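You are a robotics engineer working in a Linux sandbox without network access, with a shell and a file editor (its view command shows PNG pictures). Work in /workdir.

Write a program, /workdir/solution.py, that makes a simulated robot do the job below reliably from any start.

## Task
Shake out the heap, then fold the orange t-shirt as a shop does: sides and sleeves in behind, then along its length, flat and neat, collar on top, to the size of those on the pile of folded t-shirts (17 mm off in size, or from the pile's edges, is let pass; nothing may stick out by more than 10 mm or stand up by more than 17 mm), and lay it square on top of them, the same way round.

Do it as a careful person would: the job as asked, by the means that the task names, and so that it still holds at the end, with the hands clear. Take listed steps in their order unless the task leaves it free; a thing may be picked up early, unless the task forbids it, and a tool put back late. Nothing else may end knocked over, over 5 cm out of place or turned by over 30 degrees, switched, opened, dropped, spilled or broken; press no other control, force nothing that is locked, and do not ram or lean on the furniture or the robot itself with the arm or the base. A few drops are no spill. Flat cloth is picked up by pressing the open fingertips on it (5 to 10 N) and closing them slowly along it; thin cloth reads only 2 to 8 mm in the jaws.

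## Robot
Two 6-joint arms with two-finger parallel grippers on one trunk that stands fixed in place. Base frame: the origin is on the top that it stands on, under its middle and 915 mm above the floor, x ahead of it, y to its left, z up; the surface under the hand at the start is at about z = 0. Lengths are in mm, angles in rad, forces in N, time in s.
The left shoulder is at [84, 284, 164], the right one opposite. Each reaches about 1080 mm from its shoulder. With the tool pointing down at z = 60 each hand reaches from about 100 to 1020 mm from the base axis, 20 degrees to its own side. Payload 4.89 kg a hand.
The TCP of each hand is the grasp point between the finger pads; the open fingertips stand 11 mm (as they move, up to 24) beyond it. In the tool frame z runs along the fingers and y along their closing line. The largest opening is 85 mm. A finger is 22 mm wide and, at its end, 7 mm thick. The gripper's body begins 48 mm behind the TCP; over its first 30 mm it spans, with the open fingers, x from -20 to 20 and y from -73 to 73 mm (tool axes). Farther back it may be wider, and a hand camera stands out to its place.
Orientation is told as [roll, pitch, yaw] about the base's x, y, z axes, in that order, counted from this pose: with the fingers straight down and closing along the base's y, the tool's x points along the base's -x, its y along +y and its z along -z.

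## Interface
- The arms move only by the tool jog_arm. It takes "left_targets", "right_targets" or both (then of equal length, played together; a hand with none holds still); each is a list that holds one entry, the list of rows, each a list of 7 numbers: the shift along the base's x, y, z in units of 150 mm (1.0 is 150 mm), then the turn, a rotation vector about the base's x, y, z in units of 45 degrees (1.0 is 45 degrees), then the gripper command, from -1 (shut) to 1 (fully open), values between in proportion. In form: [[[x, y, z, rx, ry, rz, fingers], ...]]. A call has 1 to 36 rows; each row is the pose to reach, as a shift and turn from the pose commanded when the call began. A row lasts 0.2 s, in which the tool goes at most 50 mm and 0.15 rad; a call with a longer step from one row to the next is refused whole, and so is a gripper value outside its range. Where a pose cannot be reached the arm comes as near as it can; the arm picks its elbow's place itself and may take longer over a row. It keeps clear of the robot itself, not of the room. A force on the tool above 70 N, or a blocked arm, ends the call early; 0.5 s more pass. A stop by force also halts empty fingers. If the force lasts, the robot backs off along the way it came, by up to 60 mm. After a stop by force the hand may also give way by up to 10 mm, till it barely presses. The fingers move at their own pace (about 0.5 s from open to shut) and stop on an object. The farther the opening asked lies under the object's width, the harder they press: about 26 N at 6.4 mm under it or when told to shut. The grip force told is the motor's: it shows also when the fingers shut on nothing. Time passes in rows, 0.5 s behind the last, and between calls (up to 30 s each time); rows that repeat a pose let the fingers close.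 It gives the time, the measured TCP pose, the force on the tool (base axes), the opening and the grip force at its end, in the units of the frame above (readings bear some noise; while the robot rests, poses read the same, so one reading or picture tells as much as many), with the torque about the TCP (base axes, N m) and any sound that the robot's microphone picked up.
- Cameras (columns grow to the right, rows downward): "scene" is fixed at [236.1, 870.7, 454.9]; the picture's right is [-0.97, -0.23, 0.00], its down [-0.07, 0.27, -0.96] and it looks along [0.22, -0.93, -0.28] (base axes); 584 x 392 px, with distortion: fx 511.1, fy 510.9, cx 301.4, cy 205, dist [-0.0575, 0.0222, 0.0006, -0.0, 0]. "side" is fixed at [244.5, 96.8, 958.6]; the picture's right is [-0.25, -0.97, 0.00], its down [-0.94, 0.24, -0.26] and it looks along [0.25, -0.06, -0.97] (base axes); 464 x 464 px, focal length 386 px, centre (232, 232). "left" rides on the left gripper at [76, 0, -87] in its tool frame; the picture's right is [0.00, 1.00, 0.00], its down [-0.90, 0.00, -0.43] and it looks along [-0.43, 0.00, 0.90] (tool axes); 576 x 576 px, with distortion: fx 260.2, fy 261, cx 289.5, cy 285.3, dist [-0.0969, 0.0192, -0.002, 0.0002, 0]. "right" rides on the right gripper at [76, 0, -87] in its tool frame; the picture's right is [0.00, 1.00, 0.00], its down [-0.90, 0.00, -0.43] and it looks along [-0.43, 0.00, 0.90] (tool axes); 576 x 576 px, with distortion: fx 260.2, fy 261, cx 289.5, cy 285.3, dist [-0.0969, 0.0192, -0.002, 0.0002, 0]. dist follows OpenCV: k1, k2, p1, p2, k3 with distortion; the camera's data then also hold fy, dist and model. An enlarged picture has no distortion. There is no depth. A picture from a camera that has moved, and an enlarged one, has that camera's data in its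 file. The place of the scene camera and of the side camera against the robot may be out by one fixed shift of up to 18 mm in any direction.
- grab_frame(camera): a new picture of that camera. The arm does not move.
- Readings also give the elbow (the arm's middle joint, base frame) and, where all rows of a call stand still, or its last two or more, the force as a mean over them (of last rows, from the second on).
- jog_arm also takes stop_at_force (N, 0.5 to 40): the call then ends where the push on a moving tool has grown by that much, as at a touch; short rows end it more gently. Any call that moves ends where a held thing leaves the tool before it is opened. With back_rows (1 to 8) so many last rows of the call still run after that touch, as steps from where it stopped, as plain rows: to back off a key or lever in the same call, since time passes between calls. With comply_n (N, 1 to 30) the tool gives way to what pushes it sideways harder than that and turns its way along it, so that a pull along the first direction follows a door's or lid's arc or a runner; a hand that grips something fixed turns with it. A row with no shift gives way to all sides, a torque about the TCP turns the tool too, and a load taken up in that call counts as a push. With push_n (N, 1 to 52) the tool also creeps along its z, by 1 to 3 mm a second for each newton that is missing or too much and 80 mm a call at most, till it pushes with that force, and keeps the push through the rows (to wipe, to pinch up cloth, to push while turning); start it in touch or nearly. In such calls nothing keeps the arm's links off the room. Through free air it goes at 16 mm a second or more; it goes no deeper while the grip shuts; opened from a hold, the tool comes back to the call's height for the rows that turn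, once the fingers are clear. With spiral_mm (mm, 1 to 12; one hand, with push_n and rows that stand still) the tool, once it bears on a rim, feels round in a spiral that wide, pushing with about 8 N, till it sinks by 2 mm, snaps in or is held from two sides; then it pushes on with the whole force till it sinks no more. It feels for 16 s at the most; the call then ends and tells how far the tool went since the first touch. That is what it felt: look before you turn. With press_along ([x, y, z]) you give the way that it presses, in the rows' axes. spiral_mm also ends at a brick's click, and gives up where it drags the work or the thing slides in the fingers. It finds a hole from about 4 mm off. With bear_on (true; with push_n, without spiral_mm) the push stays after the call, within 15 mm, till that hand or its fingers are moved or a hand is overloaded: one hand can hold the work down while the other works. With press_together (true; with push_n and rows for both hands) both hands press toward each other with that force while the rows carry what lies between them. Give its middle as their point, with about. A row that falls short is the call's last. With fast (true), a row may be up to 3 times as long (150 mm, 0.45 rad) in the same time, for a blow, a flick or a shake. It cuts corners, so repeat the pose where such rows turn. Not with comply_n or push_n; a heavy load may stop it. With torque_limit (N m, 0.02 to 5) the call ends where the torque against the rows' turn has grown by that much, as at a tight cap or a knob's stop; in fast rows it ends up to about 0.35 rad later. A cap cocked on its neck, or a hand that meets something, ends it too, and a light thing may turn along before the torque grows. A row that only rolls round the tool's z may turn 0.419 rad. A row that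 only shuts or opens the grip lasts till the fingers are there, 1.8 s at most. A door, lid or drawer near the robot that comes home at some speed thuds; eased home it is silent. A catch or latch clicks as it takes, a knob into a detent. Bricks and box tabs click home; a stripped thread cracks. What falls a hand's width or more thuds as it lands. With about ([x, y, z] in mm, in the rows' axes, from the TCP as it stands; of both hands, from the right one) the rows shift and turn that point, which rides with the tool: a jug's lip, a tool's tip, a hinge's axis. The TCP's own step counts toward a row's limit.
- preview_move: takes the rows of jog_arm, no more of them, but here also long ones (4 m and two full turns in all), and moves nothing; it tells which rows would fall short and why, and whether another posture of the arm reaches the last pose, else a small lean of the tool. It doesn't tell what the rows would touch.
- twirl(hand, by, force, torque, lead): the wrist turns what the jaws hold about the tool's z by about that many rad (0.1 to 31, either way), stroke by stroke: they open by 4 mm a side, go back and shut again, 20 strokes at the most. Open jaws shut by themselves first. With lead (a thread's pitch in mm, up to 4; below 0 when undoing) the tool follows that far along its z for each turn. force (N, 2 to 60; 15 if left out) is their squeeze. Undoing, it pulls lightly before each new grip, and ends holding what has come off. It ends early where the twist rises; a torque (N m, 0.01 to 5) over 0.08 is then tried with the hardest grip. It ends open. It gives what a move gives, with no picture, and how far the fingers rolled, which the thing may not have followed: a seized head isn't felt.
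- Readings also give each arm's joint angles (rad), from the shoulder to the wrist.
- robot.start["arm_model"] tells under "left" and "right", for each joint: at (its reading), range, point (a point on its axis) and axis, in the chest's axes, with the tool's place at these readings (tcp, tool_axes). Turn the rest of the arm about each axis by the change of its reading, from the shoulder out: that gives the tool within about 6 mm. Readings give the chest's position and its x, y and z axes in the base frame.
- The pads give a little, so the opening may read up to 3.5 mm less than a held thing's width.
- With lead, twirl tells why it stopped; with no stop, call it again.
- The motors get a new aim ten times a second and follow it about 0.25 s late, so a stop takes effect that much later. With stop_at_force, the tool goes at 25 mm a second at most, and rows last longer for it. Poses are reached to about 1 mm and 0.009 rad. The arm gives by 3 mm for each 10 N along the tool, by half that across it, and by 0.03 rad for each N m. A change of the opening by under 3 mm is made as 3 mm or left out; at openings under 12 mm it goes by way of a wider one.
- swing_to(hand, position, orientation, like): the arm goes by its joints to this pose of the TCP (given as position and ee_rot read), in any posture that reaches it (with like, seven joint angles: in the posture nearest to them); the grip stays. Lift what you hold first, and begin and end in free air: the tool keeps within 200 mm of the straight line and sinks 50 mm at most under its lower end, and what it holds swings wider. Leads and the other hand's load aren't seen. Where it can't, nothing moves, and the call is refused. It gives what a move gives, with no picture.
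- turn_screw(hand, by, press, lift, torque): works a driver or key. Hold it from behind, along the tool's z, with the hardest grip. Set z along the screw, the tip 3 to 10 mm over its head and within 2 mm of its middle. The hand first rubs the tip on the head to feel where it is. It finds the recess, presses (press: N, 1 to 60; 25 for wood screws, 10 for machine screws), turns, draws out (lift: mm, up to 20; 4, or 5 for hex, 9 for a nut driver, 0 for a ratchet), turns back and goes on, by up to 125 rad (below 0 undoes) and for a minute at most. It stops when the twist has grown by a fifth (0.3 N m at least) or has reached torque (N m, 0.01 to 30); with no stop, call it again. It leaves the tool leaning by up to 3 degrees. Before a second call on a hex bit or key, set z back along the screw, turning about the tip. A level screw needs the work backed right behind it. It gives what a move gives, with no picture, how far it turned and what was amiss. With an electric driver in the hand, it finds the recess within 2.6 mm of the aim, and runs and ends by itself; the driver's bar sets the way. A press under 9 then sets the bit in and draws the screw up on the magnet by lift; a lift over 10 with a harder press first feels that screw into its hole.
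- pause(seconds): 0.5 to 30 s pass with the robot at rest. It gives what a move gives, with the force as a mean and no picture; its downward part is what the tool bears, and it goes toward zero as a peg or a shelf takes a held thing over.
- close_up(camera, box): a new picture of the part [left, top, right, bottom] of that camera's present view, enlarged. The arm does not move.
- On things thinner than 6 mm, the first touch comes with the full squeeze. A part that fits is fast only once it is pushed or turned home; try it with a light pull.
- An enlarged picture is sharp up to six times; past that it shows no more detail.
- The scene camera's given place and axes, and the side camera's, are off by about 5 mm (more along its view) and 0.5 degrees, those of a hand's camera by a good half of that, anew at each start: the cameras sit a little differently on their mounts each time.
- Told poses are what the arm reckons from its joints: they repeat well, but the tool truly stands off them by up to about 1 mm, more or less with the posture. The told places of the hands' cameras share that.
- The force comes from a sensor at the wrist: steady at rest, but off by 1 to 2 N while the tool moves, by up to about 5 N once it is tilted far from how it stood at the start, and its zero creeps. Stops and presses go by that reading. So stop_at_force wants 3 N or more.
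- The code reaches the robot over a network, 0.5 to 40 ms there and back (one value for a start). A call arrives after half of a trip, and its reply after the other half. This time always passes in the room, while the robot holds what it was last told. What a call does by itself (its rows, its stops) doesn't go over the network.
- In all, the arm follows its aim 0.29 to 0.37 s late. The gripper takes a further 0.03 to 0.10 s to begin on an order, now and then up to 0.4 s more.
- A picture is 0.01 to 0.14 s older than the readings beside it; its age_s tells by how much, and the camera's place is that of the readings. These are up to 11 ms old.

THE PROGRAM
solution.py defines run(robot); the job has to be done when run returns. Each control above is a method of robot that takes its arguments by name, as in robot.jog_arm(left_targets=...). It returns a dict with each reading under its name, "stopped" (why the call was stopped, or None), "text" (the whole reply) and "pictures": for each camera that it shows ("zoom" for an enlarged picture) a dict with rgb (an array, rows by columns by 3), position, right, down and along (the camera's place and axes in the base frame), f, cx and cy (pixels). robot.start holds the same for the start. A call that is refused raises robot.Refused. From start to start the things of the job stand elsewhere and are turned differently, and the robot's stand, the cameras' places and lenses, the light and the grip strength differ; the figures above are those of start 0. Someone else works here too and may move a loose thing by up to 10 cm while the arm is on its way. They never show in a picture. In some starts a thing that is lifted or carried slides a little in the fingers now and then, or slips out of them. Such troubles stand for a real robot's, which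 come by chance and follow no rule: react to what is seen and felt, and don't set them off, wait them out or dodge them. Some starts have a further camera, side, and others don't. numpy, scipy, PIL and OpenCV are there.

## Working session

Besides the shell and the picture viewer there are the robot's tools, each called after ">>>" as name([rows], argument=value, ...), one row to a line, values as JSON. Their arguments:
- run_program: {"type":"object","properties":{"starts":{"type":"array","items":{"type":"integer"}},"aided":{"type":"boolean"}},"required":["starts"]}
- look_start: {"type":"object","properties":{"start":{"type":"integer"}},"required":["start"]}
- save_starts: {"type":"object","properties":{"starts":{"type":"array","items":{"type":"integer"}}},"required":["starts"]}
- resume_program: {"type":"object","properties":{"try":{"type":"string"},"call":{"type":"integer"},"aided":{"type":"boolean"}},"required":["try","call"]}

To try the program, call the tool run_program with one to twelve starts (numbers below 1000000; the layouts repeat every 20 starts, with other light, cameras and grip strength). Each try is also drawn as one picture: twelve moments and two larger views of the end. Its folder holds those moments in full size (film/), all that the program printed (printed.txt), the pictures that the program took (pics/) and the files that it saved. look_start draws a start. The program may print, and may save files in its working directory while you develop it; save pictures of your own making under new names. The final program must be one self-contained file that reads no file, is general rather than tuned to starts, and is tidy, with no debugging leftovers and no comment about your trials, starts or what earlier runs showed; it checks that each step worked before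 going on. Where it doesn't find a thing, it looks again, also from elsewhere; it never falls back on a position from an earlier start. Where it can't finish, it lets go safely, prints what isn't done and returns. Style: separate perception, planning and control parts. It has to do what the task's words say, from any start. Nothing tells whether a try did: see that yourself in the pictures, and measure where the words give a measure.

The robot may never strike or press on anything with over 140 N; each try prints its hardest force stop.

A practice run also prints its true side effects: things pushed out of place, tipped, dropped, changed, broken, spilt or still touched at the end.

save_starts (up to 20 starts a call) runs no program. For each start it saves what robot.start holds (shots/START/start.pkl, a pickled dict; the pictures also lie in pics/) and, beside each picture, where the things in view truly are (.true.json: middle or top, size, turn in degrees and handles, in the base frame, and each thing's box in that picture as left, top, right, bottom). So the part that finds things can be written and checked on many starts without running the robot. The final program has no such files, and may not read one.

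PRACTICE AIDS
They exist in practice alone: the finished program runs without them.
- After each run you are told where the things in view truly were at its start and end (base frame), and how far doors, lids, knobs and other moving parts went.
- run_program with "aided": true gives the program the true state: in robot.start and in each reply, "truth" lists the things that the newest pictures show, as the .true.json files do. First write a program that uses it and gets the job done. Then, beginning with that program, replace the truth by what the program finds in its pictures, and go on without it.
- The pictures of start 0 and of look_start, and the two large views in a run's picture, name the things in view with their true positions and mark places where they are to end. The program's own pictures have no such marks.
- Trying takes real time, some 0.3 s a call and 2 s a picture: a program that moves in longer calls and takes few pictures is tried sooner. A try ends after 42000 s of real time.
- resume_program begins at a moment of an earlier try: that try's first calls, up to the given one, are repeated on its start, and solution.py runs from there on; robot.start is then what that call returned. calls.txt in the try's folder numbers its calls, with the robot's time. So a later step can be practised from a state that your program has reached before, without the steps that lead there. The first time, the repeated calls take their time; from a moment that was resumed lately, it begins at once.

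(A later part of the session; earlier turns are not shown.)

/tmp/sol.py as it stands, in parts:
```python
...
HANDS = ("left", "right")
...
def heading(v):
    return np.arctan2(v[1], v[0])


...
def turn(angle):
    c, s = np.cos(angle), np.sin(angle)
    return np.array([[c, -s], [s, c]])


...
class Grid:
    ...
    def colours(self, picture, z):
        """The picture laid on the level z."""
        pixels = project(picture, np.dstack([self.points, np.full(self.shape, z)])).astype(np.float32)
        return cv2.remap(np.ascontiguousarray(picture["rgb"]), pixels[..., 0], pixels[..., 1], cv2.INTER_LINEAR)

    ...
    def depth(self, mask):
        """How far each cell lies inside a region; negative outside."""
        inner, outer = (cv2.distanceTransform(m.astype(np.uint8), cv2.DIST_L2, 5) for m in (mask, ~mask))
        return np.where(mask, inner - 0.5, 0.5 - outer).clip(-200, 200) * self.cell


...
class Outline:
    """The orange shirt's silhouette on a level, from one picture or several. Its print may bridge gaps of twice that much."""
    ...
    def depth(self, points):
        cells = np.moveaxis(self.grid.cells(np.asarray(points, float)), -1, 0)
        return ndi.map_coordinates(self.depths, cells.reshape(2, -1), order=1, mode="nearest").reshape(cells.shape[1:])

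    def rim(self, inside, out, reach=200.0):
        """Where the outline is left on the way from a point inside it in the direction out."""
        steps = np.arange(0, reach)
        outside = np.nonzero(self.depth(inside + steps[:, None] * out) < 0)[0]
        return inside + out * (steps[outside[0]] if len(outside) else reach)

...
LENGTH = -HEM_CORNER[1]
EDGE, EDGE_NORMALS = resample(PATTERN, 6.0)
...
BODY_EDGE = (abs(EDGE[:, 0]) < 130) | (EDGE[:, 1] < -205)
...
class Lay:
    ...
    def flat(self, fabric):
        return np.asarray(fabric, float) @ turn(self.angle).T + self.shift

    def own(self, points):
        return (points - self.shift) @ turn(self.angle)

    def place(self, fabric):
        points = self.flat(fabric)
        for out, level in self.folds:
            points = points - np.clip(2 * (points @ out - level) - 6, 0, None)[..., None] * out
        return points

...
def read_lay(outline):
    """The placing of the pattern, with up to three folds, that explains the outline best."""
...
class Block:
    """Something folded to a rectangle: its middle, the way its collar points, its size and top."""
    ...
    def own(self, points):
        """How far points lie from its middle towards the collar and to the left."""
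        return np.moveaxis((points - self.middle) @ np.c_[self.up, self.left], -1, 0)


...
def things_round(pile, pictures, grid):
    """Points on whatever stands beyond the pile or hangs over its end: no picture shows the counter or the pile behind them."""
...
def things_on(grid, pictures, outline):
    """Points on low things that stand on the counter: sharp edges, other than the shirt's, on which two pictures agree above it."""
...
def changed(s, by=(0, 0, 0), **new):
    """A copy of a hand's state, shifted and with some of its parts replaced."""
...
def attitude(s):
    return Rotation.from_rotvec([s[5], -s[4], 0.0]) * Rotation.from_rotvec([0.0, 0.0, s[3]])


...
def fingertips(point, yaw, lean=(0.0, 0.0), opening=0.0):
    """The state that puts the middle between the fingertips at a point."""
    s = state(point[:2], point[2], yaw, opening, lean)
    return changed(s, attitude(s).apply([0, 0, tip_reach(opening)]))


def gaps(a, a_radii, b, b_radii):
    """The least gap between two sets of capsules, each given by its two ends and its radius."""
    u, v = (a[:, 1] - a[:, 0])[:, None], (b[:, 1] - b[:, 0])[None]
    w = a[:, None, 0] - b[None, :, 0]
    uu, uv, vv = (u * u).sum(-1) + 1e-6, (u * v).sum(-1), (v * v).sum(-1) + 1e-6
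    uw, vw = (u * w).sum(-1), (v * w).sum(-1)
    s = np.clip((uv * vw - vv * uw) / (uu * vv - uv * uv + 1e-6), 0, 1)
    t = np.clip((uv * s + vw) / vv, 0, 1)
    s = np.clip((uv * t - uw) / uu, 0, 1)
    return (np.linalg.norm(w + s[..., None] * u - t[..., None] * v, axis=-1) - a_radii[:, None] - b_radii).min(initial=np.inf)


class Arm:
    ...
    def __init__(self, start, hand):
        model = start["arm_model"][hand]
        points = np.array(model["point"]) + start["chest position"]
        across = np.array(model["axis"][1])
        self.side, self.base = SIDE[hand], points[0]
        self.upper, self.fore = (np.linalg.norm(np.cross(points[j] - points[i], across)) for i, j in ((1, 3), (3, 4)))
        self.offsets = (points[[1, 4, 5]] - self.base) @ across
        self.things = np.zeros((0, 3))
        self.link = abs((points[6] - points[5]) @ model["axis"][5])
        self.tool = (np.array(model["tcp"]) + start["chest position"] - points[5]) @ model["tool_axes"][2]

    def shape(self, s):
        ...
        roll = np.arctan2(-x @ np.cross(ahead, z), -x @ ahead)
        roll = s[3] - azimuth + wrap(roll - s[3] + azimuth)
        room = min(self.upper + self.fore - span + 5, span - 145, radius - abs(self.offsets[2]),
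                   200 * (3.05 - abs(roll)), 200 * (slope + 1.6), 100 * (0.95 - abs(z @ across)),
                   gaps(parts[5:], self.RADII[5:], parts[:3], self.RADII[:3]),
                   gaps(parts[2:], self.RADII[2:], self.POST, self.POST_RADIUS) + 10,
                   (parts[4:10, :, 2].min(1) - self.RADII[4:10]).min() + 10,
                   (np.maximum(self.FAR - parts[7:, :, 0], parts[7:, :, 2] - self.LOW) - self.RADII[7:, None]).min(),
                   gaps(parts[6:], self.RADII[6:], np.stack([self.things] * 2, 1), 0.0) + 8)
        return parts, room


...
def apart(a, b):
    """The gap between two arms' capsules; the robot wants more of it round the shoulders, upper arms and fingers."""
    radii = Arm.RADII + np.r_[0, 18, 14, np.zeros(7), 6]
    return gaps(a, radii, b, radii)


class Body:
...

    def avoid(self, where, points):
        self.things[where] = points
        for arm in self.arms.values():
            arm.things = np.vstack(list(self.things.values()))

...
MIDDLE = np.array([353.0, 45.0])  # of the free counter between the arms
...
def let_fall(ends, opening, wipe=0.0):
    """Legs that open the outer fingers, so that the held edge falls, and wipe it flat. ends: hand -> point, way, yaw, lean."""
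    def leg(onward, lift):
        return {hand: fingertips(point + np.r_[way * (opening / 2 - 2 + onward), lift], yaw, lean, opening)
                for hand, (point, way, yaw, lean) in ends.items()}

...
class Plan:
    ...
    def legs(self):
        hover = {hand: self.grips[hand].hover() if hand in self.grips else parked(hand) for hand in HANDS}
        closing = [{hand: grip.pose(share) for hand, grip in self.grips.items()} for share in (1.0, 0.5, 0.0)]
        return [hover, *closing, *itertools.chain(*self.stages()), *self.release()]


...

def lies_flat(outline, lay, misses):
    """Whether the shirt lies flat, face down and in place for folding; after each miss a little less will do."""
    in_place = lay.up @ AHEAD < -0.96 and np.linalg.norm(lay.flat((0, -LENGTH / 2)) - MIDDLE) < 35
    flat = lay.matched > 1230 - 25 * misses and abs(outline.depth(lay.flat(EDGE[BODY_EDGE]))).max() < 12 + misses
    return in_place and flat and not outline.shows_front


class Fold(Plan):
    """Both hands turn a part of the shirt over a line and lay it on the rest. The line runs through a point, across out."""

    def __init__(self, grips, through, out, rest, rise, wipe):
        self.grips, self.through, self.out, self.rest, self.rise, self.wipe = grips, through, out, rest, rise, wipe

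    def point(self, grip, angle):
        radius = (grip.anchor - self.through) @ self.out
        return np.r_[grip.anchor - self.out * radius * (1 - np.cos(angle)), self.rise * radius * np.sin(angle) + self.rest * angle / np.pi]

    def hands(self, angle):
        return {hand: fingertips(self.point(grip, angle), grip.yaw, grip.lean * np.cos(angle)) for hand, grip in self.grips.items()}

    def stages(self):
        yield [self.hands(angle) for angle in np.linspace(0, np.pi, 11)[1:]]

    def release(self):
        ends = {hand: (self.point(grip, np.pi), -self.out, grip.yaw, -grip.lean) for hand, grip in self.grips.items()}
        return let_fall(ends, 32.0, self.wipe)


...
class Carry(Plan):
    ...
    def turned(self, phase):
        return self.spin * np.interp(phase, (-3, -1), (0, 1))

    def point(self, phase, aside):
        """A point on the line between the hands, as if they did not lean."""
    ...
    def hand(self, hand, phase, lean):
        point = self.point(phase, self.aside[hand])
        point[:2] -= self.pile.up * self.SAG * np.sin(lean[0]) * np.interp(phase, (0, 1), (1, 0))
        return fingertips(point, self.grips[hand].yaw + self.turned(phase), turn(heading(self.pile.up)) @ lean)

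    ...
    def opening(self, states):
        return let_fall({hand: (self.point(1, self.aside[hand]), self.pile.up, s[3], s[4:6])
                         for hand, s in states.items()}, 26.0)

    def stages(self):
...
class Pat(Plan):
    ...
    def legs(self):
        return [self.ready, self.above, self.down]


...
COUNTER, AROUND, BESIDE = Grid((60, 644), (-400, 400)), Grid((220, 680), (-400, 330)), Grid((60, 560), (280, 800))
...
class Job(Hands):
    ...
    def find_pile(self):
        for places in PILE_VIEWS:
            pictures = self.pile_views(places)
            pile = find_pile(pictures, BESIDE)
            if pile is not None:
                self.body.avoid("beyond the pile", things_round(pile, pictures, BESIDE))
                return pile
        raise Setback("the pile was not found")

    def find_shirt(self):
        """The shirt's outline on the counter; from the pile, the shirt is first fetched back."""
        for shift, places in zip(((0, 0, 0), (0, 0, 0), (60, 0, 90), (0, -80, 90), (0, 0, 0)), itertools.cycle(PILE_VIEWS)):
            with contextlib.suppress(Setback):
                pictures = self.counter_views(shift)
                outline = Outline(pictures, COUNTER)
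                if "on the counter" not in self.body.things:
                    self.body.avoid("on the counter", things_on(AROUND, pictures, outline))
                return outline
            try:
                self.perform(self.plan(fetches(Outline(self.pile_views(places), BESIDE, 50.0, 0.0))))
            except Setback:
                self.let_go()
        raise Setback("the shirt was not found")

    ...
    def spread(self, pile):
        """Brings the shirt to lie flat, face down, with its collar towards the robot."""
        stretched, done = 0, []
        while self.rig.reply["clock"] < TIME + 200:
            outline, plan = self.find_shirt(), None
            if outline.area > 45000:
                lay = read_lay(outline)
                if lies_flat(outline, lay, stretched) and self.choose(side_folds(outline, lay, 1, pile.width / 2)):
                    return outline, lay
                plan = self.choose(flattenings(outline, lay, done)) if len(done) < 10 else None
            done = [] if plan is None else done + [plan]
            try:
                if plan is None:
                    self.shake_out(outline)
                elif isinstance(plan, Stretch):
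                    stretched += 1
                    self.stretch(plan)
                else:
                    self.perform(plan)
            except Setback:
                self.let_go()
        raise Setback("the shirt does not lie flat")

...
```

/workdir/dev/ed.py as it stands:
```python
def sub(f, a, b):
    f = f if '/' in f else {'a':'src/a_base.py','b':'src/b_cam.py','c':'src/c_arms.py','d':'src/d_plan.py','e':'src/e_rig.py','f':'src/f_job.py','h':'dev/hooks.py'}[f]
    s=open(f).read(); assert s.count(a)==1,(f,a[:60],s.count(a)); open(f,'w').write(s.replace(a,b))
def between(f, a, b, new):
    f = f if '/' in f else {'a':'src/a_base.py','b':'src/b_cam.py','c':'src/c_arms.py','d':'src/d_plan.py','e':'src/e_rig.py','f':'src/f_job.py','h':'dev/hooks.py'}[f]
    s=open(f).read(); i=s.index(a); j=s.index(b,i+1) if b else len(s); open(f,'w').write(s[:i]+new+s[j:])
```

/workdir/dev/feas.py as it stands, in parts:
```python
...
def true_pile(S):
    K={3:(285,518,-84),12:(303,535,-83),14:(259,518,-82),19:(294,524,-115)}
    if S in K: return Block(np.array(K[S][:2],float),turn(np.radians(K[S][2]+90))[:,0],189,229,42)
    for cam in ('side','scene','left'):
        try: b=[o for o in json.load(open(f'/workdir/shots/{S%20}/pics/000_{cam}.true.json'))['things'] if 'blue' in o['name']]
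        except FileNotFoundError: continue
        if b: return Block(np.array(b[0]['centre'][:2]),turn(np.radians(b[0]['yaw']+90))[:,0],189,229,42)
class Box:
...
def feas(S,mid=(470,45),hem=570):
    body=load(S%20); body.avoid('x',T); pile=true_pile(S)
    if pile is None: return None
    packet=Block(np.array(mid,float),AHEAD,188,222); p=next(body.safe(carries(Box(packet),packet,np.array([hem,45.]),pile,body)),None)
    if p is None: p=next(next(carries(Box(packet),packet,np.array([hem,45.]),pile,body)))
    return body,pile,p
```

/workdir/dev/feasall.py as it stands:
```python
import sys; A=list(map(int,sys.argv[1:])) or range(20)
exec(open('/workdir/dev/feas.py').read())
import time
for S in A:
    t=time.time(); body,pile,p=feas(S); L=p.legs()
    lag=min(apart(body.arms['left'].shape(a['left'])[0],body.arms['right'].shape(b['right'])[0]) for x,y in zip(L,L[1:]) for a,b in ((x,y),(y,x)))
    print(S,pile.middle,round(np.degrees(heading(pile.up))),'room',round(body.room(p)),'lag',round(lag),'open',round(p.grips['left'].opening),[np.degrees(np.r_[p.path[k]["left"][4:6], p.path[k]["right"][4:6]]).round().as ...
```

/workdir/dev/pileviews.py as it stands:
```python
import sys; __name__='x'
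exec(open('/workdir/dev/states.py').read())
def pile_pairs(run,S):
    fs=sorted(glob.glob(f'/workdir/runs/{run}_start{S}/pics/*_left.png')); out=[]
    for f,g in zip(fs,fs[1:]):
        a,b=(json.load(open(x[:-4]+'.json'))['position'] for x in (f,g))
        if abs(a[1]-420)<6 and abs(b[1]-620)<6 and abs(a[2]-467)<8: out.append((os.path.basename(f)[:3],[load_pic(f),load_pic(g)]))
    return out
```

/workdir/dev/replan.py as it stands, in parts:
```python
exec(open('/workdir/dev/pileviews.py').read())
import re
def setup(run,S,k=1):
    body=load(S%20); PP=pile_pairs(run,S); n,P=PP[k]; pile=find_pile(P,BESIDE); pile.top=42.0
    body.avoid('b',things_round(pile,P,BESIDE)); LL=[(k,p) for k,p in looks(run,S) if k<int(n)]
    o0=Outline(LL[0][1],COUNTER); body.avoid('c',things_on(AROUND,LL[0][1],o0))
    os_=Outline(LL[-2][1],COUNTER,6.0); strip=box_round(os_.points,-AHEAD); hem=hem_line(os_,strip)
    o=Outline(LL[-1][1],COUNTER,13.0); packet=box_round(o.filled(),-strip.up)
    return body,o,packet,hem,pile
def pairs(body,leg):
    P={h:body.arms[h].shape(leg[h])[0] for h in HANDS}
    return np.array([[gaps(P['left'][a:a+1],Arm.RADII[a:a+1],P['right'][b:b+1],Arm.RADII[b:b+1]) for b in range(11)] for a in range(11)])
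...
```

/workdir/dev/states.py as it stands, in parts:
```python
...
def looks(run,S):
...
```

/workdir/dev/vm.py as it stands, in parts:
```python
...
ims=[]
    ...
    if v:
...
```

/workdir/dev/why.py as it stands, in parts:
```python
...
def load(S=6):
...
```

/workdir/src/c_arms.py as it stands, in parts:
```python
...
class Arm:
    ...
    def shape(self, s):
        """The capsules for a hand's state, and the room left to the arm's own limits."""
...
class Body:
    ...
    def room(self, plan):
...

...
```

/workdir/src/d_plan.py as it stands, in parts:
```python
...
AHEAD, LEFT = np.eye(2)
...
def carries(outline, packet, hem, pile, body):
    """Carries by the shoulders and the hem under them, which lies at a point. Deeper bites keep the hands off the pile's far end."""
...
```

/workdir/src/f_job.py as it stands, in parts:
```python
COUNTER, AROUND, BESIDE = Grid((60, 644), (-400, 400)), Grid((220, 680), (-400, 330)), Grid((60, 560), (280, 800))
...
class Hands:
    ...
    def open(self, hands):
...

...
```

View /tmp/m.png

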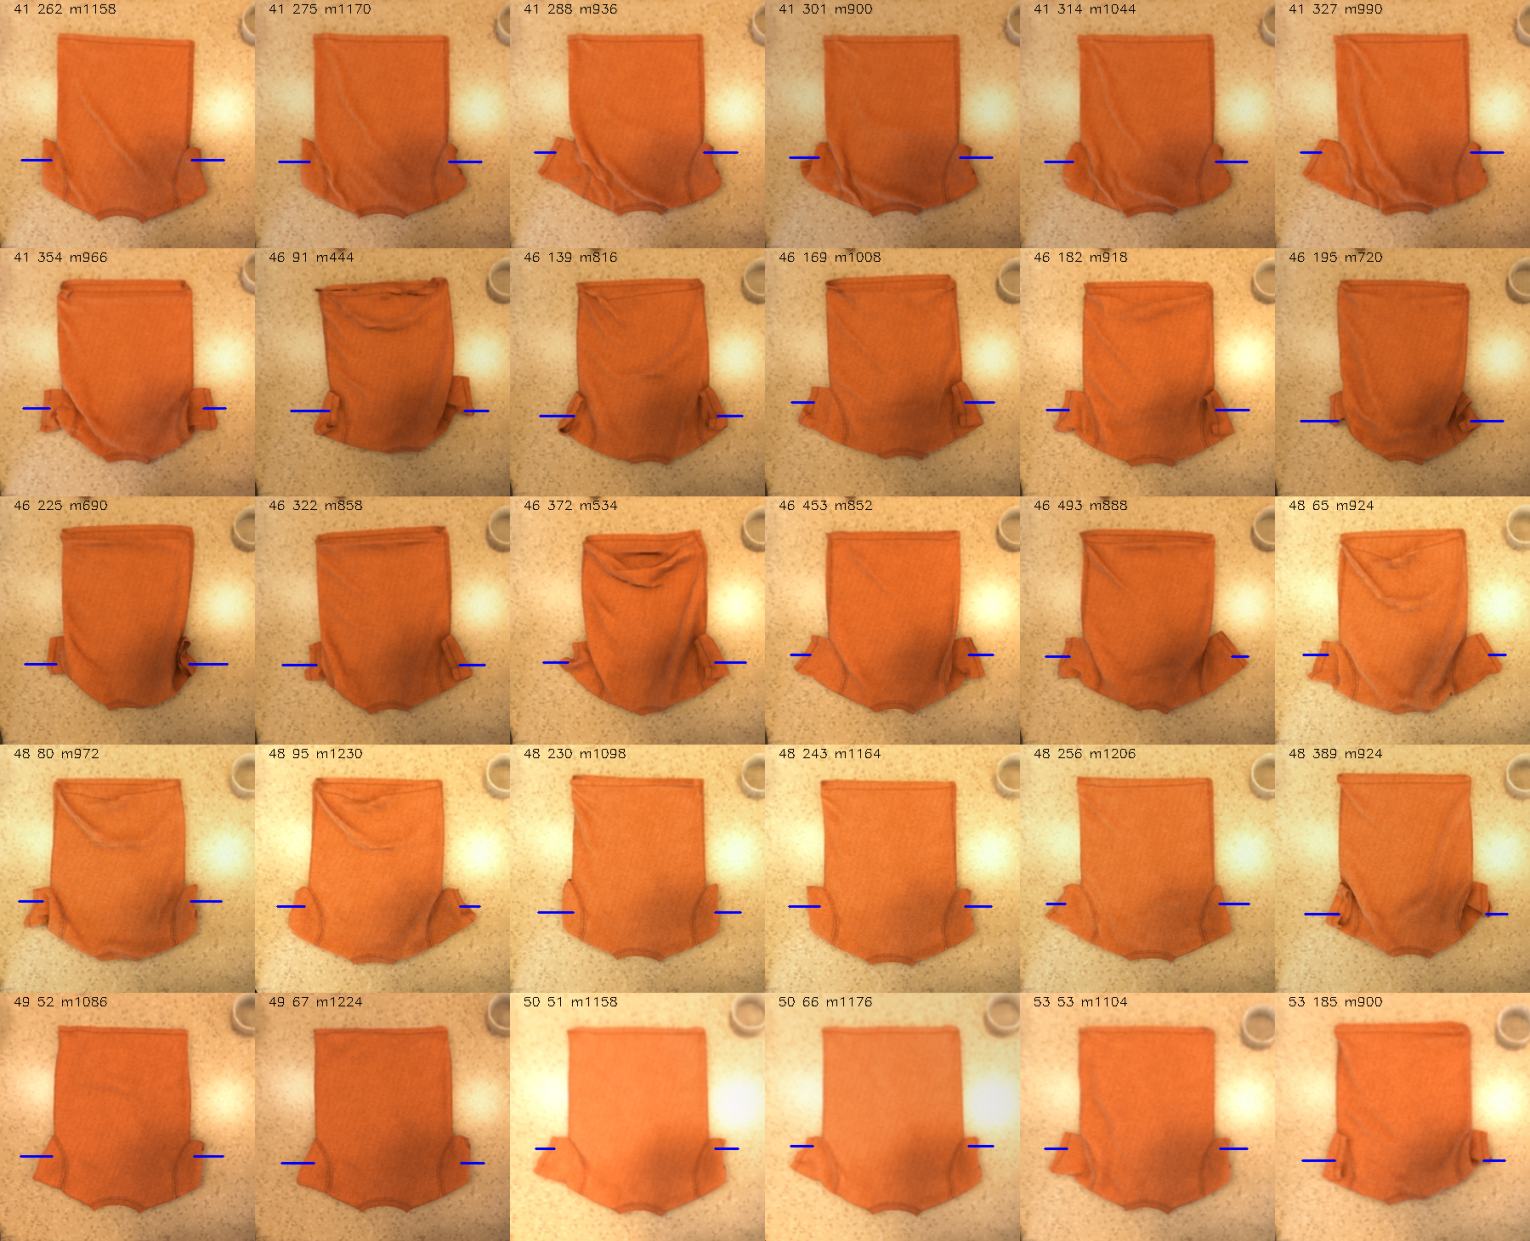

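```bash
cd /workdir && cat > /tmp/t3.py <<'E'
import sys; sys.argv=['x']; __name__='x'
exec(open('/workdir/dev/states.py').read())
rows=[]
for run,SS in (('024',(41,44,46,48,49,50,51,53,55,56,58,59)),('019',(20,22,23,25,27,31,32,34,36,37,38,39))):
  for S in SS:
    for n,P in looks(run,S):
        try: o=Outline(P,COUNTER)
        except Setback: continue
        if o.area<118000 or o.shows_front: continue
        lay=read_lay(o)
        if lay.up@AHEAD>-0.9 or np.ptp(o.points[:,0])<370: continue
        d=o.depth(lay.flat(EDGE)); b=abs(d[BODY_EDGE])
        sides=(EDGE[:,1]<-205)&(EDGE[:,1]>-425); sh=abs(EDGE[:,0])<130; sh&=EDGE[:,1]>-100
        w=[float(lay.own(o.rim(lay.flat((0,v)),lay.across))[0]-lay.own(o.rim(lay.flat((0,v)),-lay.across))[0]) for v in (-400,-320,-230)]
        im=COUNTER.colours(P[1],3.0)[:,:,::-1].copy()
        cv2.putText(im,f"{S} {n} m{lay.matched:.0f} b{b.max():.0f} a{b.mean():.1f}",(45,15),0,0.5,(0,0,0))
        cv2.putText(im,f"w{w[0]:.0f},{w[1]:.0f},{w[2]:.0f} sh{d[sh].mean():.1f}",(45,32),0,0.5,(0,0,0))
        rows.append((b.mean(),im[:275,40:320]))
rows.sort(key=lambda r:r[0]); print(len(rows)); ims=[r[1] for r in rows][14:56]
while len(ims)%7: ims.append(0*ims[0])
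cv2.imwrite('/tmp/m.png',cv2.resize(np.vstack([np.hstack(ims[i:i+7]) for i in range(0,len(ims),7)]),None,fx=0.85,fy=0.85,interpolation=cv2.INTER_AREA))
E
python3 /tmp/t3.py
```

```text
87
```

View /tmp/m.png

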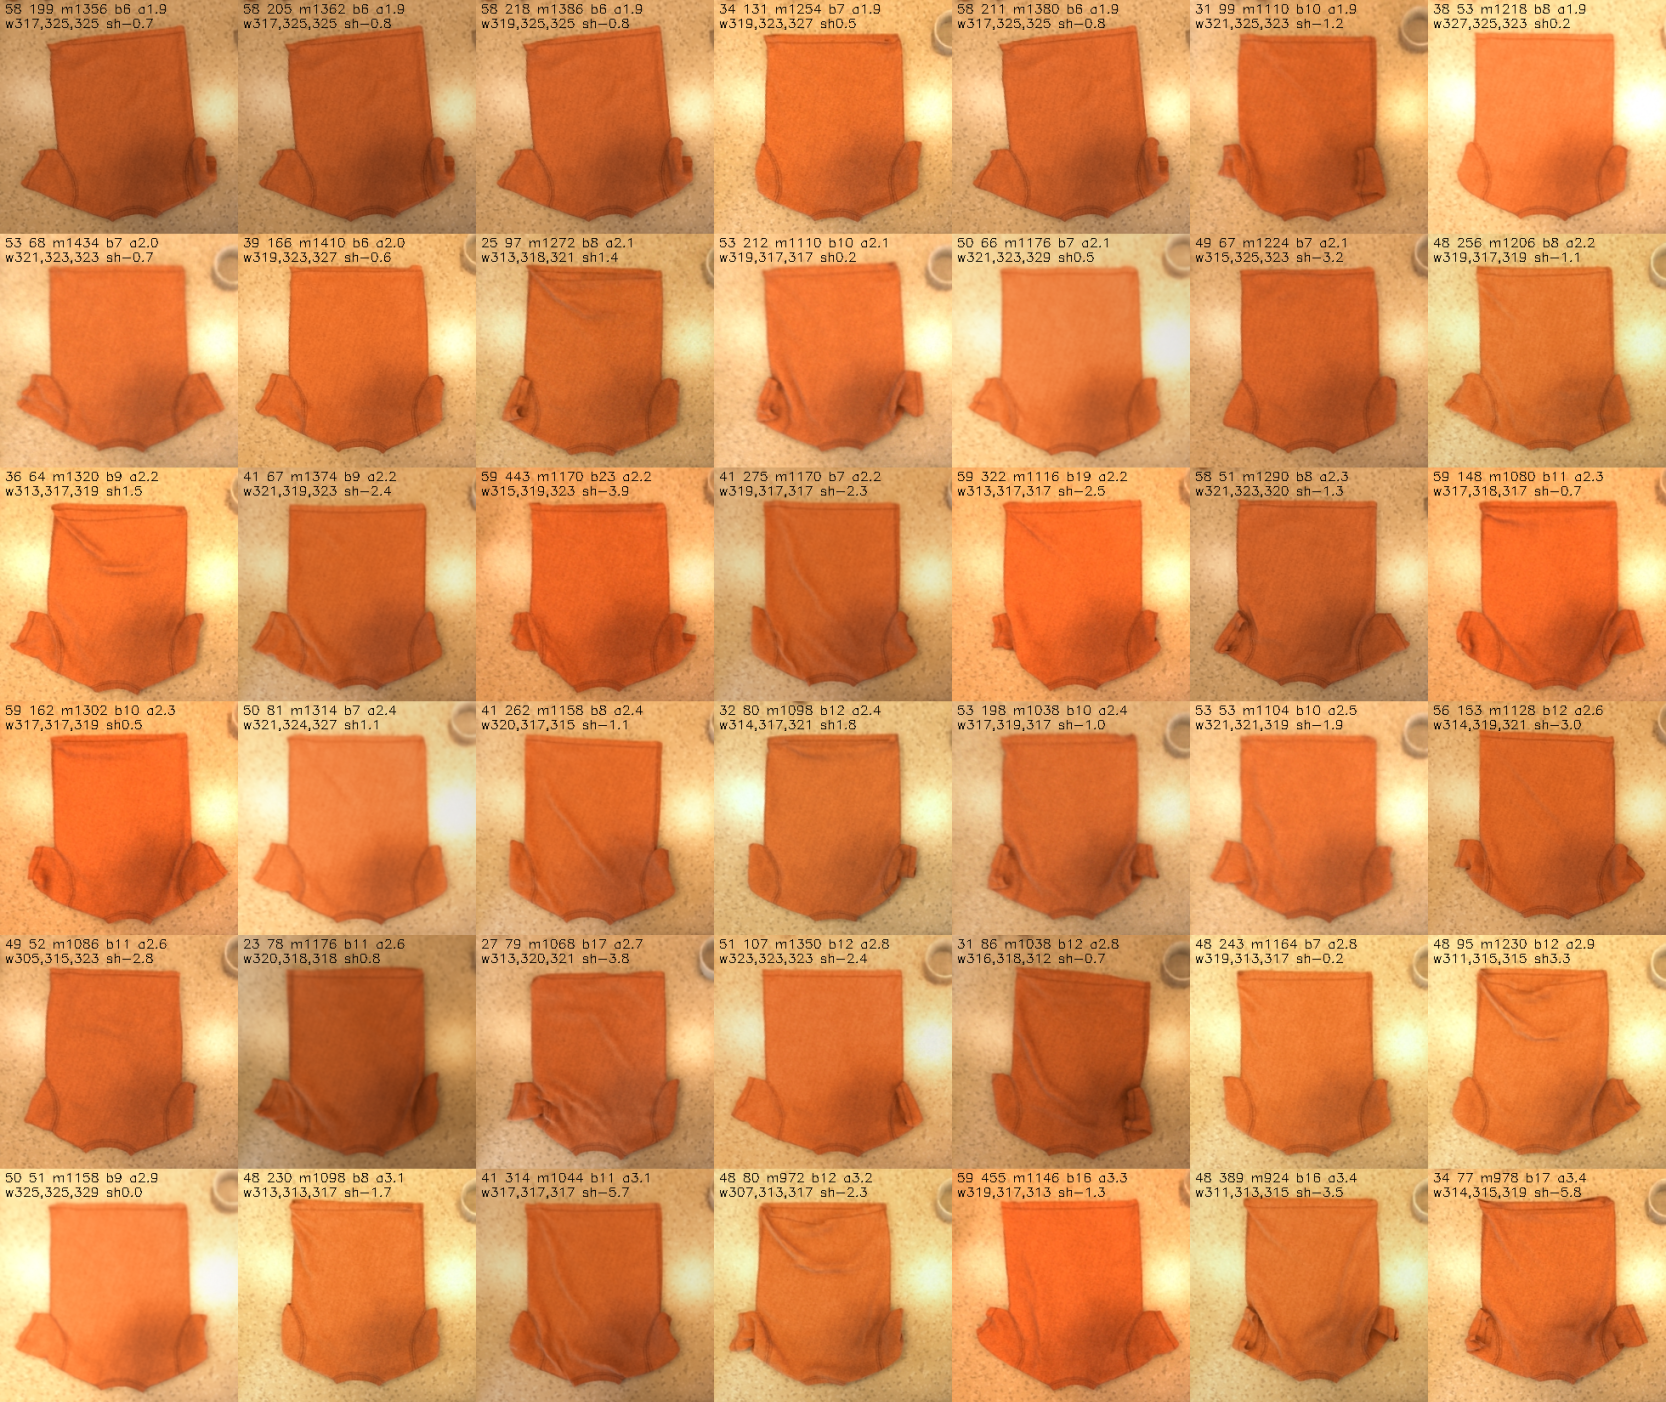

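```bash
cd /workdir && cat > /tmp/p.py <<'E'
exec(open('/workdir/dev/ed.py').read())
between('d','def lies_flat','class Fold','''def lies_flat(outline, lay, done, stretched):
    """Whether the shirt lies flat, face down and in place. Sleeves may be tucked in once they have been drawn apart."""
    least = 1110 - 30 * stretched if done and isinstance(done[-1], Stretch) else 1230
    in_place = lay.up @ AHEAD < -0.96 and np.linalg.norm(lay.flat((0, -LENGTH / 2)) - MIDDLE) < 35
    flat = lay.matched > least and abs(outline.depth(lay.flat(EDGE[BODY_EDGE]))).max() < 12 + stretched
    return in_place and flat and not outline.shows_front


''')
sub('f','lies_flat(outline, lay, stretched)','lies_flat(outline, lay, done, stretched)')
sub('c','''        self.things = np.zeros((0, 3))
''','''        self.things = np.zeros((0, 4))
''')
sub('c','''gaps(parts[6:], self.RADII[6:], np.stack([self.things] * 2, 1), 0.0) + 8)''','''gaps(parts[6:], self.RADII[6:], np.stack([self.things[:, :3]] * 2, 1), self.things[:, 3]))''')
sub('c','''    def avoid(self, where, points):
        self.things[where] = points
''','''    def avoid(self, where, points, radius):
        self.things[where] = np.c_[points, np.full(len(points), radius)]
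''')
sub('f','things_round(pile, pictures, BESIDE))','things_round(pile, pictures, BESIDE), 0.0)')
sub('f','things_on(AROUND, pictures, outline))','things_on(AROUND, pictures, outline), -8.0)')
sub('d','''        return let_fall({hand: (self.point(1, self.aside[hand]), self.pile.up, s[3], s[4:6])
                         for hand, s in states.items()}, 26.0)
''','''        legs = let_fall({hand: (self.point(1, self.aside[hand]), self.pile.up, s[3], s[4:6]) for hand, s in states.items()}, 26.0)
        return legs + [{hand: changed(s, np.r_[-40 * self.pile.up, 50]) for hand, s in legs[-1].items()}]
''')
for f in ('dev/replan.py','dev/feas.py'):
    s=open(f).read().replace("BESIDE)); LL","BESIDE),0.0); LL").replace("LL[0][1],o0))","LL[0][1],o0),-8.0)").replace("body.avoid('x',T)","body.avoid('x',T,0.0)"); open(f,'w').write(s)
E
python3 /tmp/p.py && cat src/*.py > /tmp/sol.py && (python3 dev/feasall.py 0 1 2 3 4 5 6 7 8 9 > /tmp/f1.txt & python3 dev/feasall.py 10 11 12 13 14 15 16 17 18 19 > /tmp/f2.txt; wait; cat /tmp/f1.txt /tmp/f2.txt)
```

```text
0 [299. 514.] 5 room 25 lag -12 open 42 [[-46, 2, -41, 14], [0, 0, -1, 11]] arms (1, 10) row 20/33 [210. 5 3
1 [306. 584.] 23 room 15 lag -38 open 54 [[-39, -10, -27, 20], [0, 0, 14, 56]] right things row 33/35 [397. 5 16
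2 [273. 518.] -19 room 17 lag 16 open 42 [[-38, 13, -49, 17], [-4, -29, -25, 15]] arms (9, 7) row 6/34 [465. 126 8
3 [285. 518.] 6 room 23 lag -9 open 42 [[-52, 6, -42, 13], [0, 0, -7, 16]] arms (1, 10) row 20/33 [198. 5 9
4 [284. 533.] -13 room 19 lag -18 open 42 [[-43, 16, -42, 21], [3, -12, -14, 15]] arms (6, 7) row 20/33 [222. 62 7
5 [300. 500.] -10 room 17 lag 16 open 42 [[-39, 7, -39, 13], [19, -27, -10, 8]] arms (9, 7) row 6/33 [465. 126 9
6 [270. 503.] 1 room 17 lag -10 open 42 [[-63, 16, -46, 11], [0, 0, -12, 11]] arms (6, 7) row 20/33 [193. 57 10
7 [305. 506.] 4 room 23 lag -10 open 42 [[-40, 3, -41, 14], [6, -5, -1, 11]] arms (1, 10) row 20/33 [215. 5 10
8 [360. 621.] -4 room -3 lag -39 open 42 [[-40, 3, -26, 36], [-5, 12, 20, 45]] right things row 32/34 [429. 5 36
9 [291. 510.] -6 room 25 lag -14 open 42 [[-45, 10, -39, 16], [10, -13, -10, 13]] arms (6, 7) row 20/33 [217. 59 3
10 [304. 499.] 4 room 24 lag -7 open 42 [[-46, 3, -35, 9], [12, -5, 0, 6]] arms (6, 7) row 20/33 [217. 57 4
11 [283. 502.] -10 room 20 lag -1 open 42 [[-44, 14, -44, 14], [2, -24, -10, 8]] arms (6, 7) row 20/33 [216. 59 9
12 [303. 535.] 7 room 24 lag -19 open 42 [[-40, -5, -37, 19], [0, 0, 3, 23]] arms (2, 8) row 20/33 [209. 60 3
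13 [296. 527.] -16 room 17 lag 6 open 42 [[-37, 17, -41, 24], [19, -17, -9, 9]] arms (9, 7) row 6/33 [465. 126 10
14 [259. 518.] 8 room 15 lag -6 open 42 [[-66, 14, -48, 11], [-6, -1, -8, 16]] arms (6, 7) row 20/33 [174. 58 9
15 [305. 526.] -2 room 20 lag -27 open 42 [[-40, 1, -39, 19], [11, 0, -5, 12]] left near row 11/33 [335. 141. 9
16 [275. 532.] 23 room 19 lag -23 open 42 [[-54, -4, -43, 13], [-5, -2, 5, 33]] arms (2, 8) row 19/32 [172. 57 7
17 [284. 527.] 11 room 22 lag -13 open 42 [[-53, 1, -38, 16], [0, 0, -3, 17]] arms (2, 8) row 20/33 [191. 58 7
18 [285. 510.] 13 room 23 lag -12 open 42 [[-54, 5, -37, 9], [0, 0, -3, 11]] arms (6, 7) row 20/33 [190. 56 10
19 [294. 524.] -25 room 17 lag 15 open 42 [[-36, 17, -39, 25], [16, -33, -31, 15]] arms (1, 10) row 34/35 [360. 5 9
```

```bash
cd /workdir && cat > /tmp/t4.py <<'E'
exec(open('/workdir/dev/feas.py').read())
import sys
print(T[:,2].max(), len(T))
for S in (8,1,19):
    body=load(S); body.avoid('x',T,0.0); pile=true_pile(S); packet=Block(np.array((470,45.)),AHEAD,188,222)
    for grp in carries(Box(packet),packet,np.array([570,45.]),pile,body):
        for p in grp:
            L=p.legs(); rs=[]
            for leg in L[-7:]:
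                rs.append([round(Arm2.shape(body.arms[h],leg[h])[1][-1]) for h in HANDS])
            print(S,round(p.grips['left'].opening),[round(np.degrees(g.yaw)) for g in p.grips.values()],round(body.room(p)),np.degrees(np.r_[p.path[-1]['left'][4:6],p.path[-1]['right'][4:6]]).round(),rs,why(body,p)[1][:22])
E
python3 /tmp/t4.py; ls runs/024_start48/ | head -30; grep -A3 leans runs/024_start48/log.txt | head
```

```text
150.0 172
8 42 [-90, 90] -3 [-5. 12. 20. 45.] [[49, 20], [29, 26], [32, 18], [23, 7], [23, 5], [26, -3], [74, 18]] right things row 32/34
8 42 [-90, -90] -3 [-5. 12. 20. 45.] [[49, 20], [29, 26], [32, 18], [23, 7], [23, 5], [26, -3], [74, 18]] right things row 33/35
8 42 [90, 90] -3 [ 38. -37.  20.  45.] [[79, 20], [92, 27], [118, 18], [102, 7], [99, 5], [89, -3], [116, 18]] right things row 34/36
8 54 [-90, 90] -2 [-5. 12. 15. 45.] [[48, 24], [41, 29], [39, 21], [31, 9], [28, 7], [31, -2], [80, 26]] right things row 32/34
8 54 [-90, -90] -2 [-5. 12. 15. 45.] [[48, 24], [41, 29], [39, 21], [31, 9], [28, 7], [31, -2], [80, 26]] right things row 33/35
8 54 [90, 90] 4 [ 43. -49.  20.  45.] [[117, 21], [126, 24], [130, 26], [115, 16], [112, 10], [102, 4], [129, 28]] right things row 33/35
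8 68 [-90, 90] 7 [-4. 23. 15. 45.] [[66, 24], [46, 26], [34, 29], [26, 21], [27, 14], [27, 7], [78, 39]] right things row 32/34
8 68 [-90, -90] 7 [-10.  18.  15.  45.] [[66, 24], [46, 26], [33, 29], [26, 21], [28, 14], [27, 7], [78, 39]] right things row 33/35
8 68 [90, 90] 7 [ 38. -37.  15.  45.] [[92, 24], [109, 26], [137, 29], [120, 21], [118, 14], [107, 7], [135, 39]] right things row 34/36
1 42 [-90, 90] 12 [ -1. -13.  19.  58.] [[113, 27], [132, 28], [129, 32], [124, 24], [123, 17], [124, 12], [152, 37]] right things row 33/35
1 42 [-90, -90] 12 [ -1. -13.  19.  58.] [[113, 27], [132, 28], [129, 32], [124, 24], [123, 17], [124, 12], [152, 37]] right things row 34/36
1 42 [90, 90] 12 [ -1. -13.  19.  58.] [[76, 27], [103, 28], [94, 32], [88, 24], [92, 17], [109, 12], [152, 37]] right things row 34/36
1 54 [-90, 90] 15 [ 0.  0. 14. 56.] [[126, 25], [122, 31], [122, 34], [116, 25], [115, 19], [118, 15], [151, 46]] right things row 33/35
1 54 [-90, -90] 15 [ 0.  0. 14. 56.] [[126, 25], [122, 31], [122, 34], [116, 25], [115, 19], [118, 15], [151, 46]] right things row 34/36
1 54 [90, 90] 15 [ 0.  0. 14. 56.] [[97, 25], [84, 31], [76, 34], [72, 25], [76, 19], [91, 15], [139, 46]] right things row 34/36
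1 68 [-90, 90] 19 [-13.   1.  14.  56.] [[129, 25], [132, 23], [110, 43], [104, 33], [106, 28], [109, 24], [141, 60]] arms (2, 6) row 33/34 
1 68 [-90, -90] 17 [-13.   1.  14.  56.] [[129, 25], [132, 23], [110, 43], [104, 33], [106, 28], [109, 24], [141, 60]] arms (7, 9) row 0/35 [
1 68 [90, 90] 17 [-13.   1.  14.  56.] [[94, 25], [95, 23], [61, 43], [57, 33], [60, 28], [74, 24], [122, 60]] arms (9, 7) row 6/35 [
19 42 [-90, 90] -5 [ -9. -34. -13.  12.] [[24, 107], [12, 101], [14, 101], [5, 95], [-4, 95], [-4, 93], [49, 126]] left roll row 32/33 [3
19 42 [-90, -90] -5 [ -9. -34. -34.  22.] [[24, 53], [12, 41], [14, 33], [5, 26], [-4, 27], [-4, 44], [49, 94]] left roll row 34/35 [3
19 42 [90, 90] 17 [ 16. -33. -31.  15.] [[30, 107], [27, 97], [34, 69], [23, 66], [21, 68], [27, 77], [60, 104]] arms (1, 10) row 34/35
19 54 [-90, 90] -1 [ 18.  11. -18.  15.] [[26, 110], [23, 100], [16, 101], [4, 95], [0, 96], [14, 95], [63, 125]] left roll row 31/32 [3
19 54 [-90, -90] -1 [ 18.  11. -36.  17.] [[26, 51], [23, 37], [16, 32], [4, 28], [0, 28], [14, 41], [63, 85]] left roll row 34/35 [3
19 54 [90, 90] 15 [  9. -36. -36.  17.] [[34, 110], [30, 97], [41, 66], [28, 63], [25, 66], [32, 76], [68, 107]] arms (1, 10) row 34/35
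19 68 [-90, 90] 9 [ 15.  18. -18.  15.] [[33, 110], [26, 100], [25, 105], [13, 102], [9, 103], [16, 102], [73, 128]] left near row 27/32 [3
19 68 [-90, -90] 9 [ 15.  18. -42.  19.] [[33, 51], [26, 37], [25, 35], [13, 31], [9, 29], [16, 38], [73, 79]] left near row 30/35 [3
19 68 [90, 90] 17 [ -2. -31. -31.  15.] [[33, 110], [27, 100], [40, 80], [26, 75], [23, 78], [28, 89], [76, 115]] arms (9, 7) row 6/35 [
calls.txt
film
film.png
log.txt
near01.png
near02.png
pics
printed.txt
solution.py
v01.png
v02.png
v03.png
v04.png
v05.png
v06.png
v07.png
v08.png
v09.png
v10.png
v11.png
v12.png
v13.png
v14.png
v15.png
v16.png
v17.png
v18.png
v19.png
v20.png
v21.png
    leans [[-23, 2, 3, 34], [-40, 4, -25, 37], [-23, 2, -14, 36], [-11, 7, 16, 44]] hang 156 open [68, 62] (0.14, 0.22)
    room 12 {'left': -95, 'right': 85}
[pinched] t=188.7 real=3352 L [540, 111, 32] F[0.8, -0.3, 3.7] w7.3 R [527, -38, 32] F[0.8, 0.8, 4.0] w7.6
[hold] t=190.9 real=3434 L [427, 122, 171] F[0.0, -0.1, -0.5] w6.4 R [413, -27, 171] F[0.3, 0.4, -0.2] w7.6
```

```bash
cd /workdir && python3 dev/vm.py /tmp/m.png 3 1.0 024 48:11 41:9,32
```

```text
(no output)
```

View /tmp/m.png

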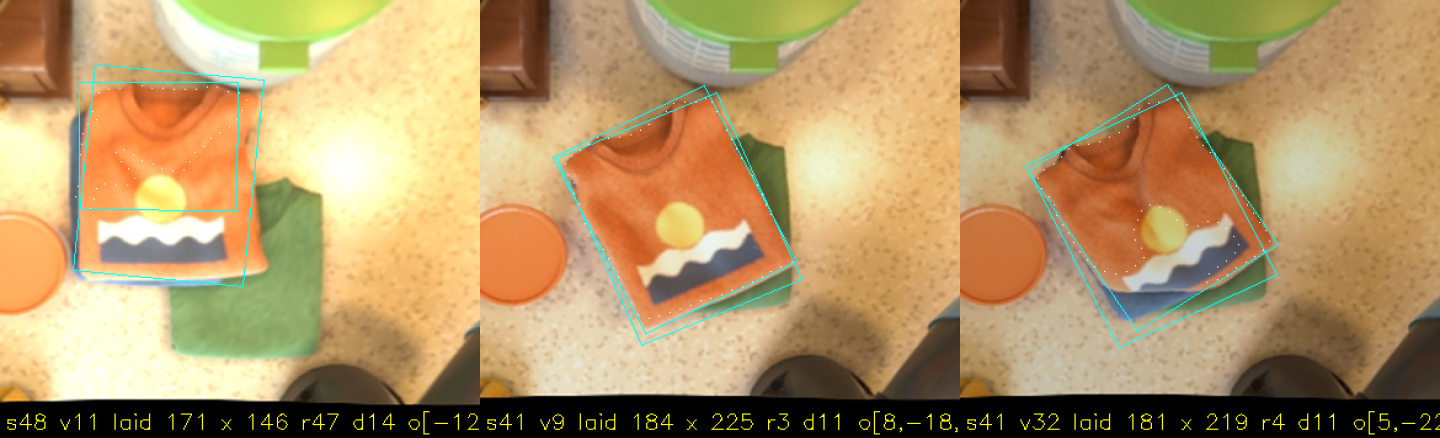

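```bash
cd /workdir && cat > /tmp/p.py <<'E'
exec(open('/workdir/dev/ed.py').read())
sub('c','''def gaps(a, a_radii''','''def eased(s):
    """A leaning hand's state, raised so that its lowest corner goes hardly deeper than an upright hand's."""
    dip = abs(attitude(s).as_matrix()[2, :2]) @ (11.0, s[6] / 2 + 3)
    return changed(s, (0, 0, max(dip - 3, 0)))


def gaps(a, a_radii''')
sub('d','''        return {hand: fingertips(point + np.r_[way * (opening / 2 - 2 + onward), lift], yaw, lean, opening)
''','''        return {hand: eased(fingertips(point + np.r_[way * (opening / 2 - 2 + onward), lift], yaw, lean, opening))
''')
sub('d','''        return fingertips(point, self.grips[hand].yaw + self.turned(phase), turn(heading(self.pile.up)) @ lean)''',
'''        return eased(fingertips(point, self.grips[hand].yaw + self.turned(phase), turn(heading(self.pile.up)) @ lean))''')
sub('d','''        return legs + [{hand: changed(s, np.r_[-40 * self.pile.up, 50]) for hand, s in legs[-1].items()}]
''','''        out = {hand: changed(s, -30 * self.pile.left * (s[4:6] @ self.pile.left)) for hand, s in legs.pop().items()}
        return legs + [out, {hand: changed(s, np.r_[-40 * self.pile.up, 50]) for hand, s in out.items()}]
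''')
E
python3 /tmp/p.py && cat src/*.py > /tmp/sol.py && python3 /tmp/t4.py | grep -v "^19 .. \[-90"
```

```text
150.0 172
8 42 [-90, 90] -1 [-5.  6. 20. 45.] [[49, 21], [29, 24], [38, 16], [31, 6], [30, -1], [30, 10], [77, 30]] right things row 31/34
8 42 [-90, -90] -1 [-5.  6. 20. 45.] [[49, 21], [29, 24], [38, 16], [31, 6], [30, -1], [30, 10], [77, 30]] right things row 31/34
8 42 [90, 90] -2 [ 6. -0. 15. 45.] [[54, 22], [38, 27], [40, 11], [31, 2], [36, -2], [48, 3], [96, 27]] right things row 32/35
8 54 [-90, 90] 2 [ 0.  0. 15. 45.] [[48, 23], [41, 27], [53, 19], [46, 9], [44, 2], [49, 11], [96, 35]] right things row 31/34
8 54 [-90, -90] 2 [ 0.  0. 15. 45.] [[48, 23], [41, 27], [53, 19], [46, 9], [44, 2], [49, 11], [96, 35]] right things row 32/35
8 54 [90, 90] 2 [ 0.  0. 15. 45.] [[48, 23], [34, 27], [40, 19], [31, 9], [37, 2], [49, 11], [96, 35]] right things row 32/35
8 68 [-90, 90] 10 [-5. 18. 15. 45.] [[66, 24], [46, 24], [42, 26], [34, 16], [30, 10], [27, 21], [80, 46]] right things row 31/34
8 68 [-90, -90] 10 [-5. 18. 15. 45.] [[66, 24], [46, 24], [42, 26], [34, 16], [30, 10], [27, 21], [80, 46]] right things row 31/34
8 68 [90, 90] 10 [ 1. 11. 15. 45.] [[66, 24], [31, 24], [37, 26], [30, 16], [33, 10], [40, 21], [93, 46]] right things row 32/35
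1 42 [-90, 90] 9 [ 0.  0. 19. 58.] [[127, 29], [132, 28], [117, 29], [112, 16], [111, 11], [113, 9], [146, 43]] right things row 32/34
1 42 [-90, -90] 9 [ 0.  0. 19. 58.] [[127, 29], [132, 28], [117, 29], [112, 16], [111, 11], [113, 9], [146, 43]] right things row 33/35
1 42 [90, 90] 9 [ 0.  0. 19. 58.] [[102, 29], [103, 28], [72, 29], [69, 16], [73, 11], [89, 9], [135, 43]] right things row 33/35
1 54 [-90, 90] 14 [ 0.  0. 14. 56.] [[126, 27], [122, 30], [122, 31], [116, 18], [115, 15], [118, 14], [151, 51]] right things row 33/35
1 54 [-90, -90] 14 [ 0.  0. 14. 56.] [[126, 27], [122, 30], [122, 31], [116, 18], [115, 15], [118, 14], [151, 51]] right things row 34/36
1 54 [90, 90] 14 [ 0.  0. 14. 56.] [[97, 27], [84, 30], [76, 31], [72, 18], [76, 15], [91, 14], [139, 51]] right things row 34/36
1 68 [-90, 90] 22 [ 0.  0. 14. 56.] [[129, 26], [132, 23], [129, 41], [122, 27], [121, 24], [124, 25], [158, 64]] arms (7, 6) row 10/34 
1 68 [-90, -90] 17 [ 0.  0. 14. 56.] [[129, 26], [132, 23], [129, 41], [122, 27], [121, 24], [124, 25], [158, 64]] arms (7, 9) row 0/35 [
1 68 [90, 90] 17 [ 0.  0. 14. 56.] [[94, 26], [95, 23], [83, 41], [78, 27], [81, 24], [96, 25], [146, 64]] arms (9, 7) row 6/35 [
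19 42 [90, 90] 17 [ 16. -33. -31.  15.] [[30, 107], [27, 97], [33, 69], [22, 67], [22, 69], [27, 79], [65, 106]] arms (9, 7) row 6/35 [
19 54 [90, 90] 16 [  9. -36. -36.  17.] [[34, 110], [30, 97], [40, 66], [26, 65], [25, 68], [36, 78], [74, 109]] arms (1, 10) row 34/35
19 68 [90, 90] 17 [ -2. -31. -31.  15.] [[33, 110], [27, 100], [39, 80], [24, 77], [22, 80], [30, 91], [81, 117]] arms (9, 7) row 6/35 [
```

```bash
cd /workdir && python3 - <<'E'
exec(open('/workdir/dev/ed.py').read())
sub('f','things_round(pile, pictures, BESIDE), 0.0)','things_round(pile, pictures, BESIDE), -4.0)')
sub('dev/feas.py',"T,0.0)","T,-4.0)"); sub('dev/replan.py',"BESIDE),0.0)","BESIDE),-4.0)")
import cv2,numpy as np,glob
fs=['runs/024_start59/near01.png','runs/024_start59/near02.png','runs/024_start59/near03.png','runs/024_start59/near04.png','runs/024_start49/near01.png','runs/024_start49/near02.png','runs/024_start48/near01.png','runs/024_start48/near02.png']
ims=[cv2.resize(cv2.imread(f),(400,400),interpolation=cv2.INTER_AREA) for f in fs]
cv2.imwrite('/tmp/m.png',np.vstack([np.hstack(ims[:4]),np.hstack(ims[4:])]))
E
grep -B6 -A2 "SETBACK-near" runs/024_start59/log.txt | cut -c1-260
```

```text
    truth [[549, 61, 4], [558, 8, 11], [463, 55, 5], [475, 66, 20]] neck [580.0, 37.0, 2.0] open 0.28 top 37.0 hull [[565, -53, 11], [566, 128, 13], [366, 125, 16], [377, -55, 14]]
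pile [294. 524.] -24.5 188 231 28.0 [([294.0, 525.0, 31.0], -25.0, 0), ([292.0, 524.0, 10.0], -27.0, 0)]
    leans [[-21, 9, -24, 17], [-37, 17, -47, 21], [-16, 7, -24, 17], [14, -25, -10, 5]] hang 173 open [46, 43] (0.14, 0.22)
    room 17 {'left': 91, 'right': 91}
[pinched] t=298.4 real=5211 L [542, 118, 31] F[1.7, 0.3, 5.3] w5.7 R [545, -48, 30] F[0.8, 0.9, 3.6] w4.3
[hold] t=300.8 real=5265 L [416, 115, 186] F[0.1, -0.1, 0.0] w3.2 R [419, -51, 186] F[0.4, 0.2, -0.3] w4.3
SETBACK-near 1
    truth [[551, 52, 5], [558, 3, 11], [462, 18, 60], [433, 104, 64]] neck [433.0, 30.0, 187.0] open 0.26 top 199.0 hull [[562, -48, 3], [559, 121, 4], [352, 120, 12], [353, -61, 23]]
  v16 s59 v16 packet 197 x 218 r3 d13
    truth [[557, 52, 4], [566, 5, 8], [499, 26, 5], [483, 91, 14]] neck [582.0, 37.0, 2.0] open 0.28 top 35.0 hull [[568, -55, 18], [563, 129, 10], [368, 119, 10], [380, -62, 16]]
    leans [[-21, 9, -24, 17], [-31, 14, -42, 19], [-16, 7, -24, 17], [18, -15, -16, 7]] hang 164 open [54, 54] (0.14, 0.22)
    room 20 {'left': 92, 'right': 92}
[pinched] t=326.3 real=5512 L [533, 118, 31] F[0.9, -0.7, 3.9] w6.8 R [538, -50, 32] F[0.8, 0.6, 3.8] w7.3
[hold] t=328.6 real=5582 L [414, 115, 178] F[0.5, -0.5, -0.2] w6.8 R [419, -54, 178] F[-0.2, 0.6, -0.9] w6.8
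SETBACK-near 2
    truth [[435, 53, 166], [428, -3, 172], [423, 27, 106], [404, 86, 104]] neck [440.0, 37.0, 171.0] open 0.11 top 196.0 hull [[419, -63, 184], [412, 130, 167], [360, 115, 7], [363, -63, 25]]
  v17 s59 v17 packet 196 x 216 r4 d13
```

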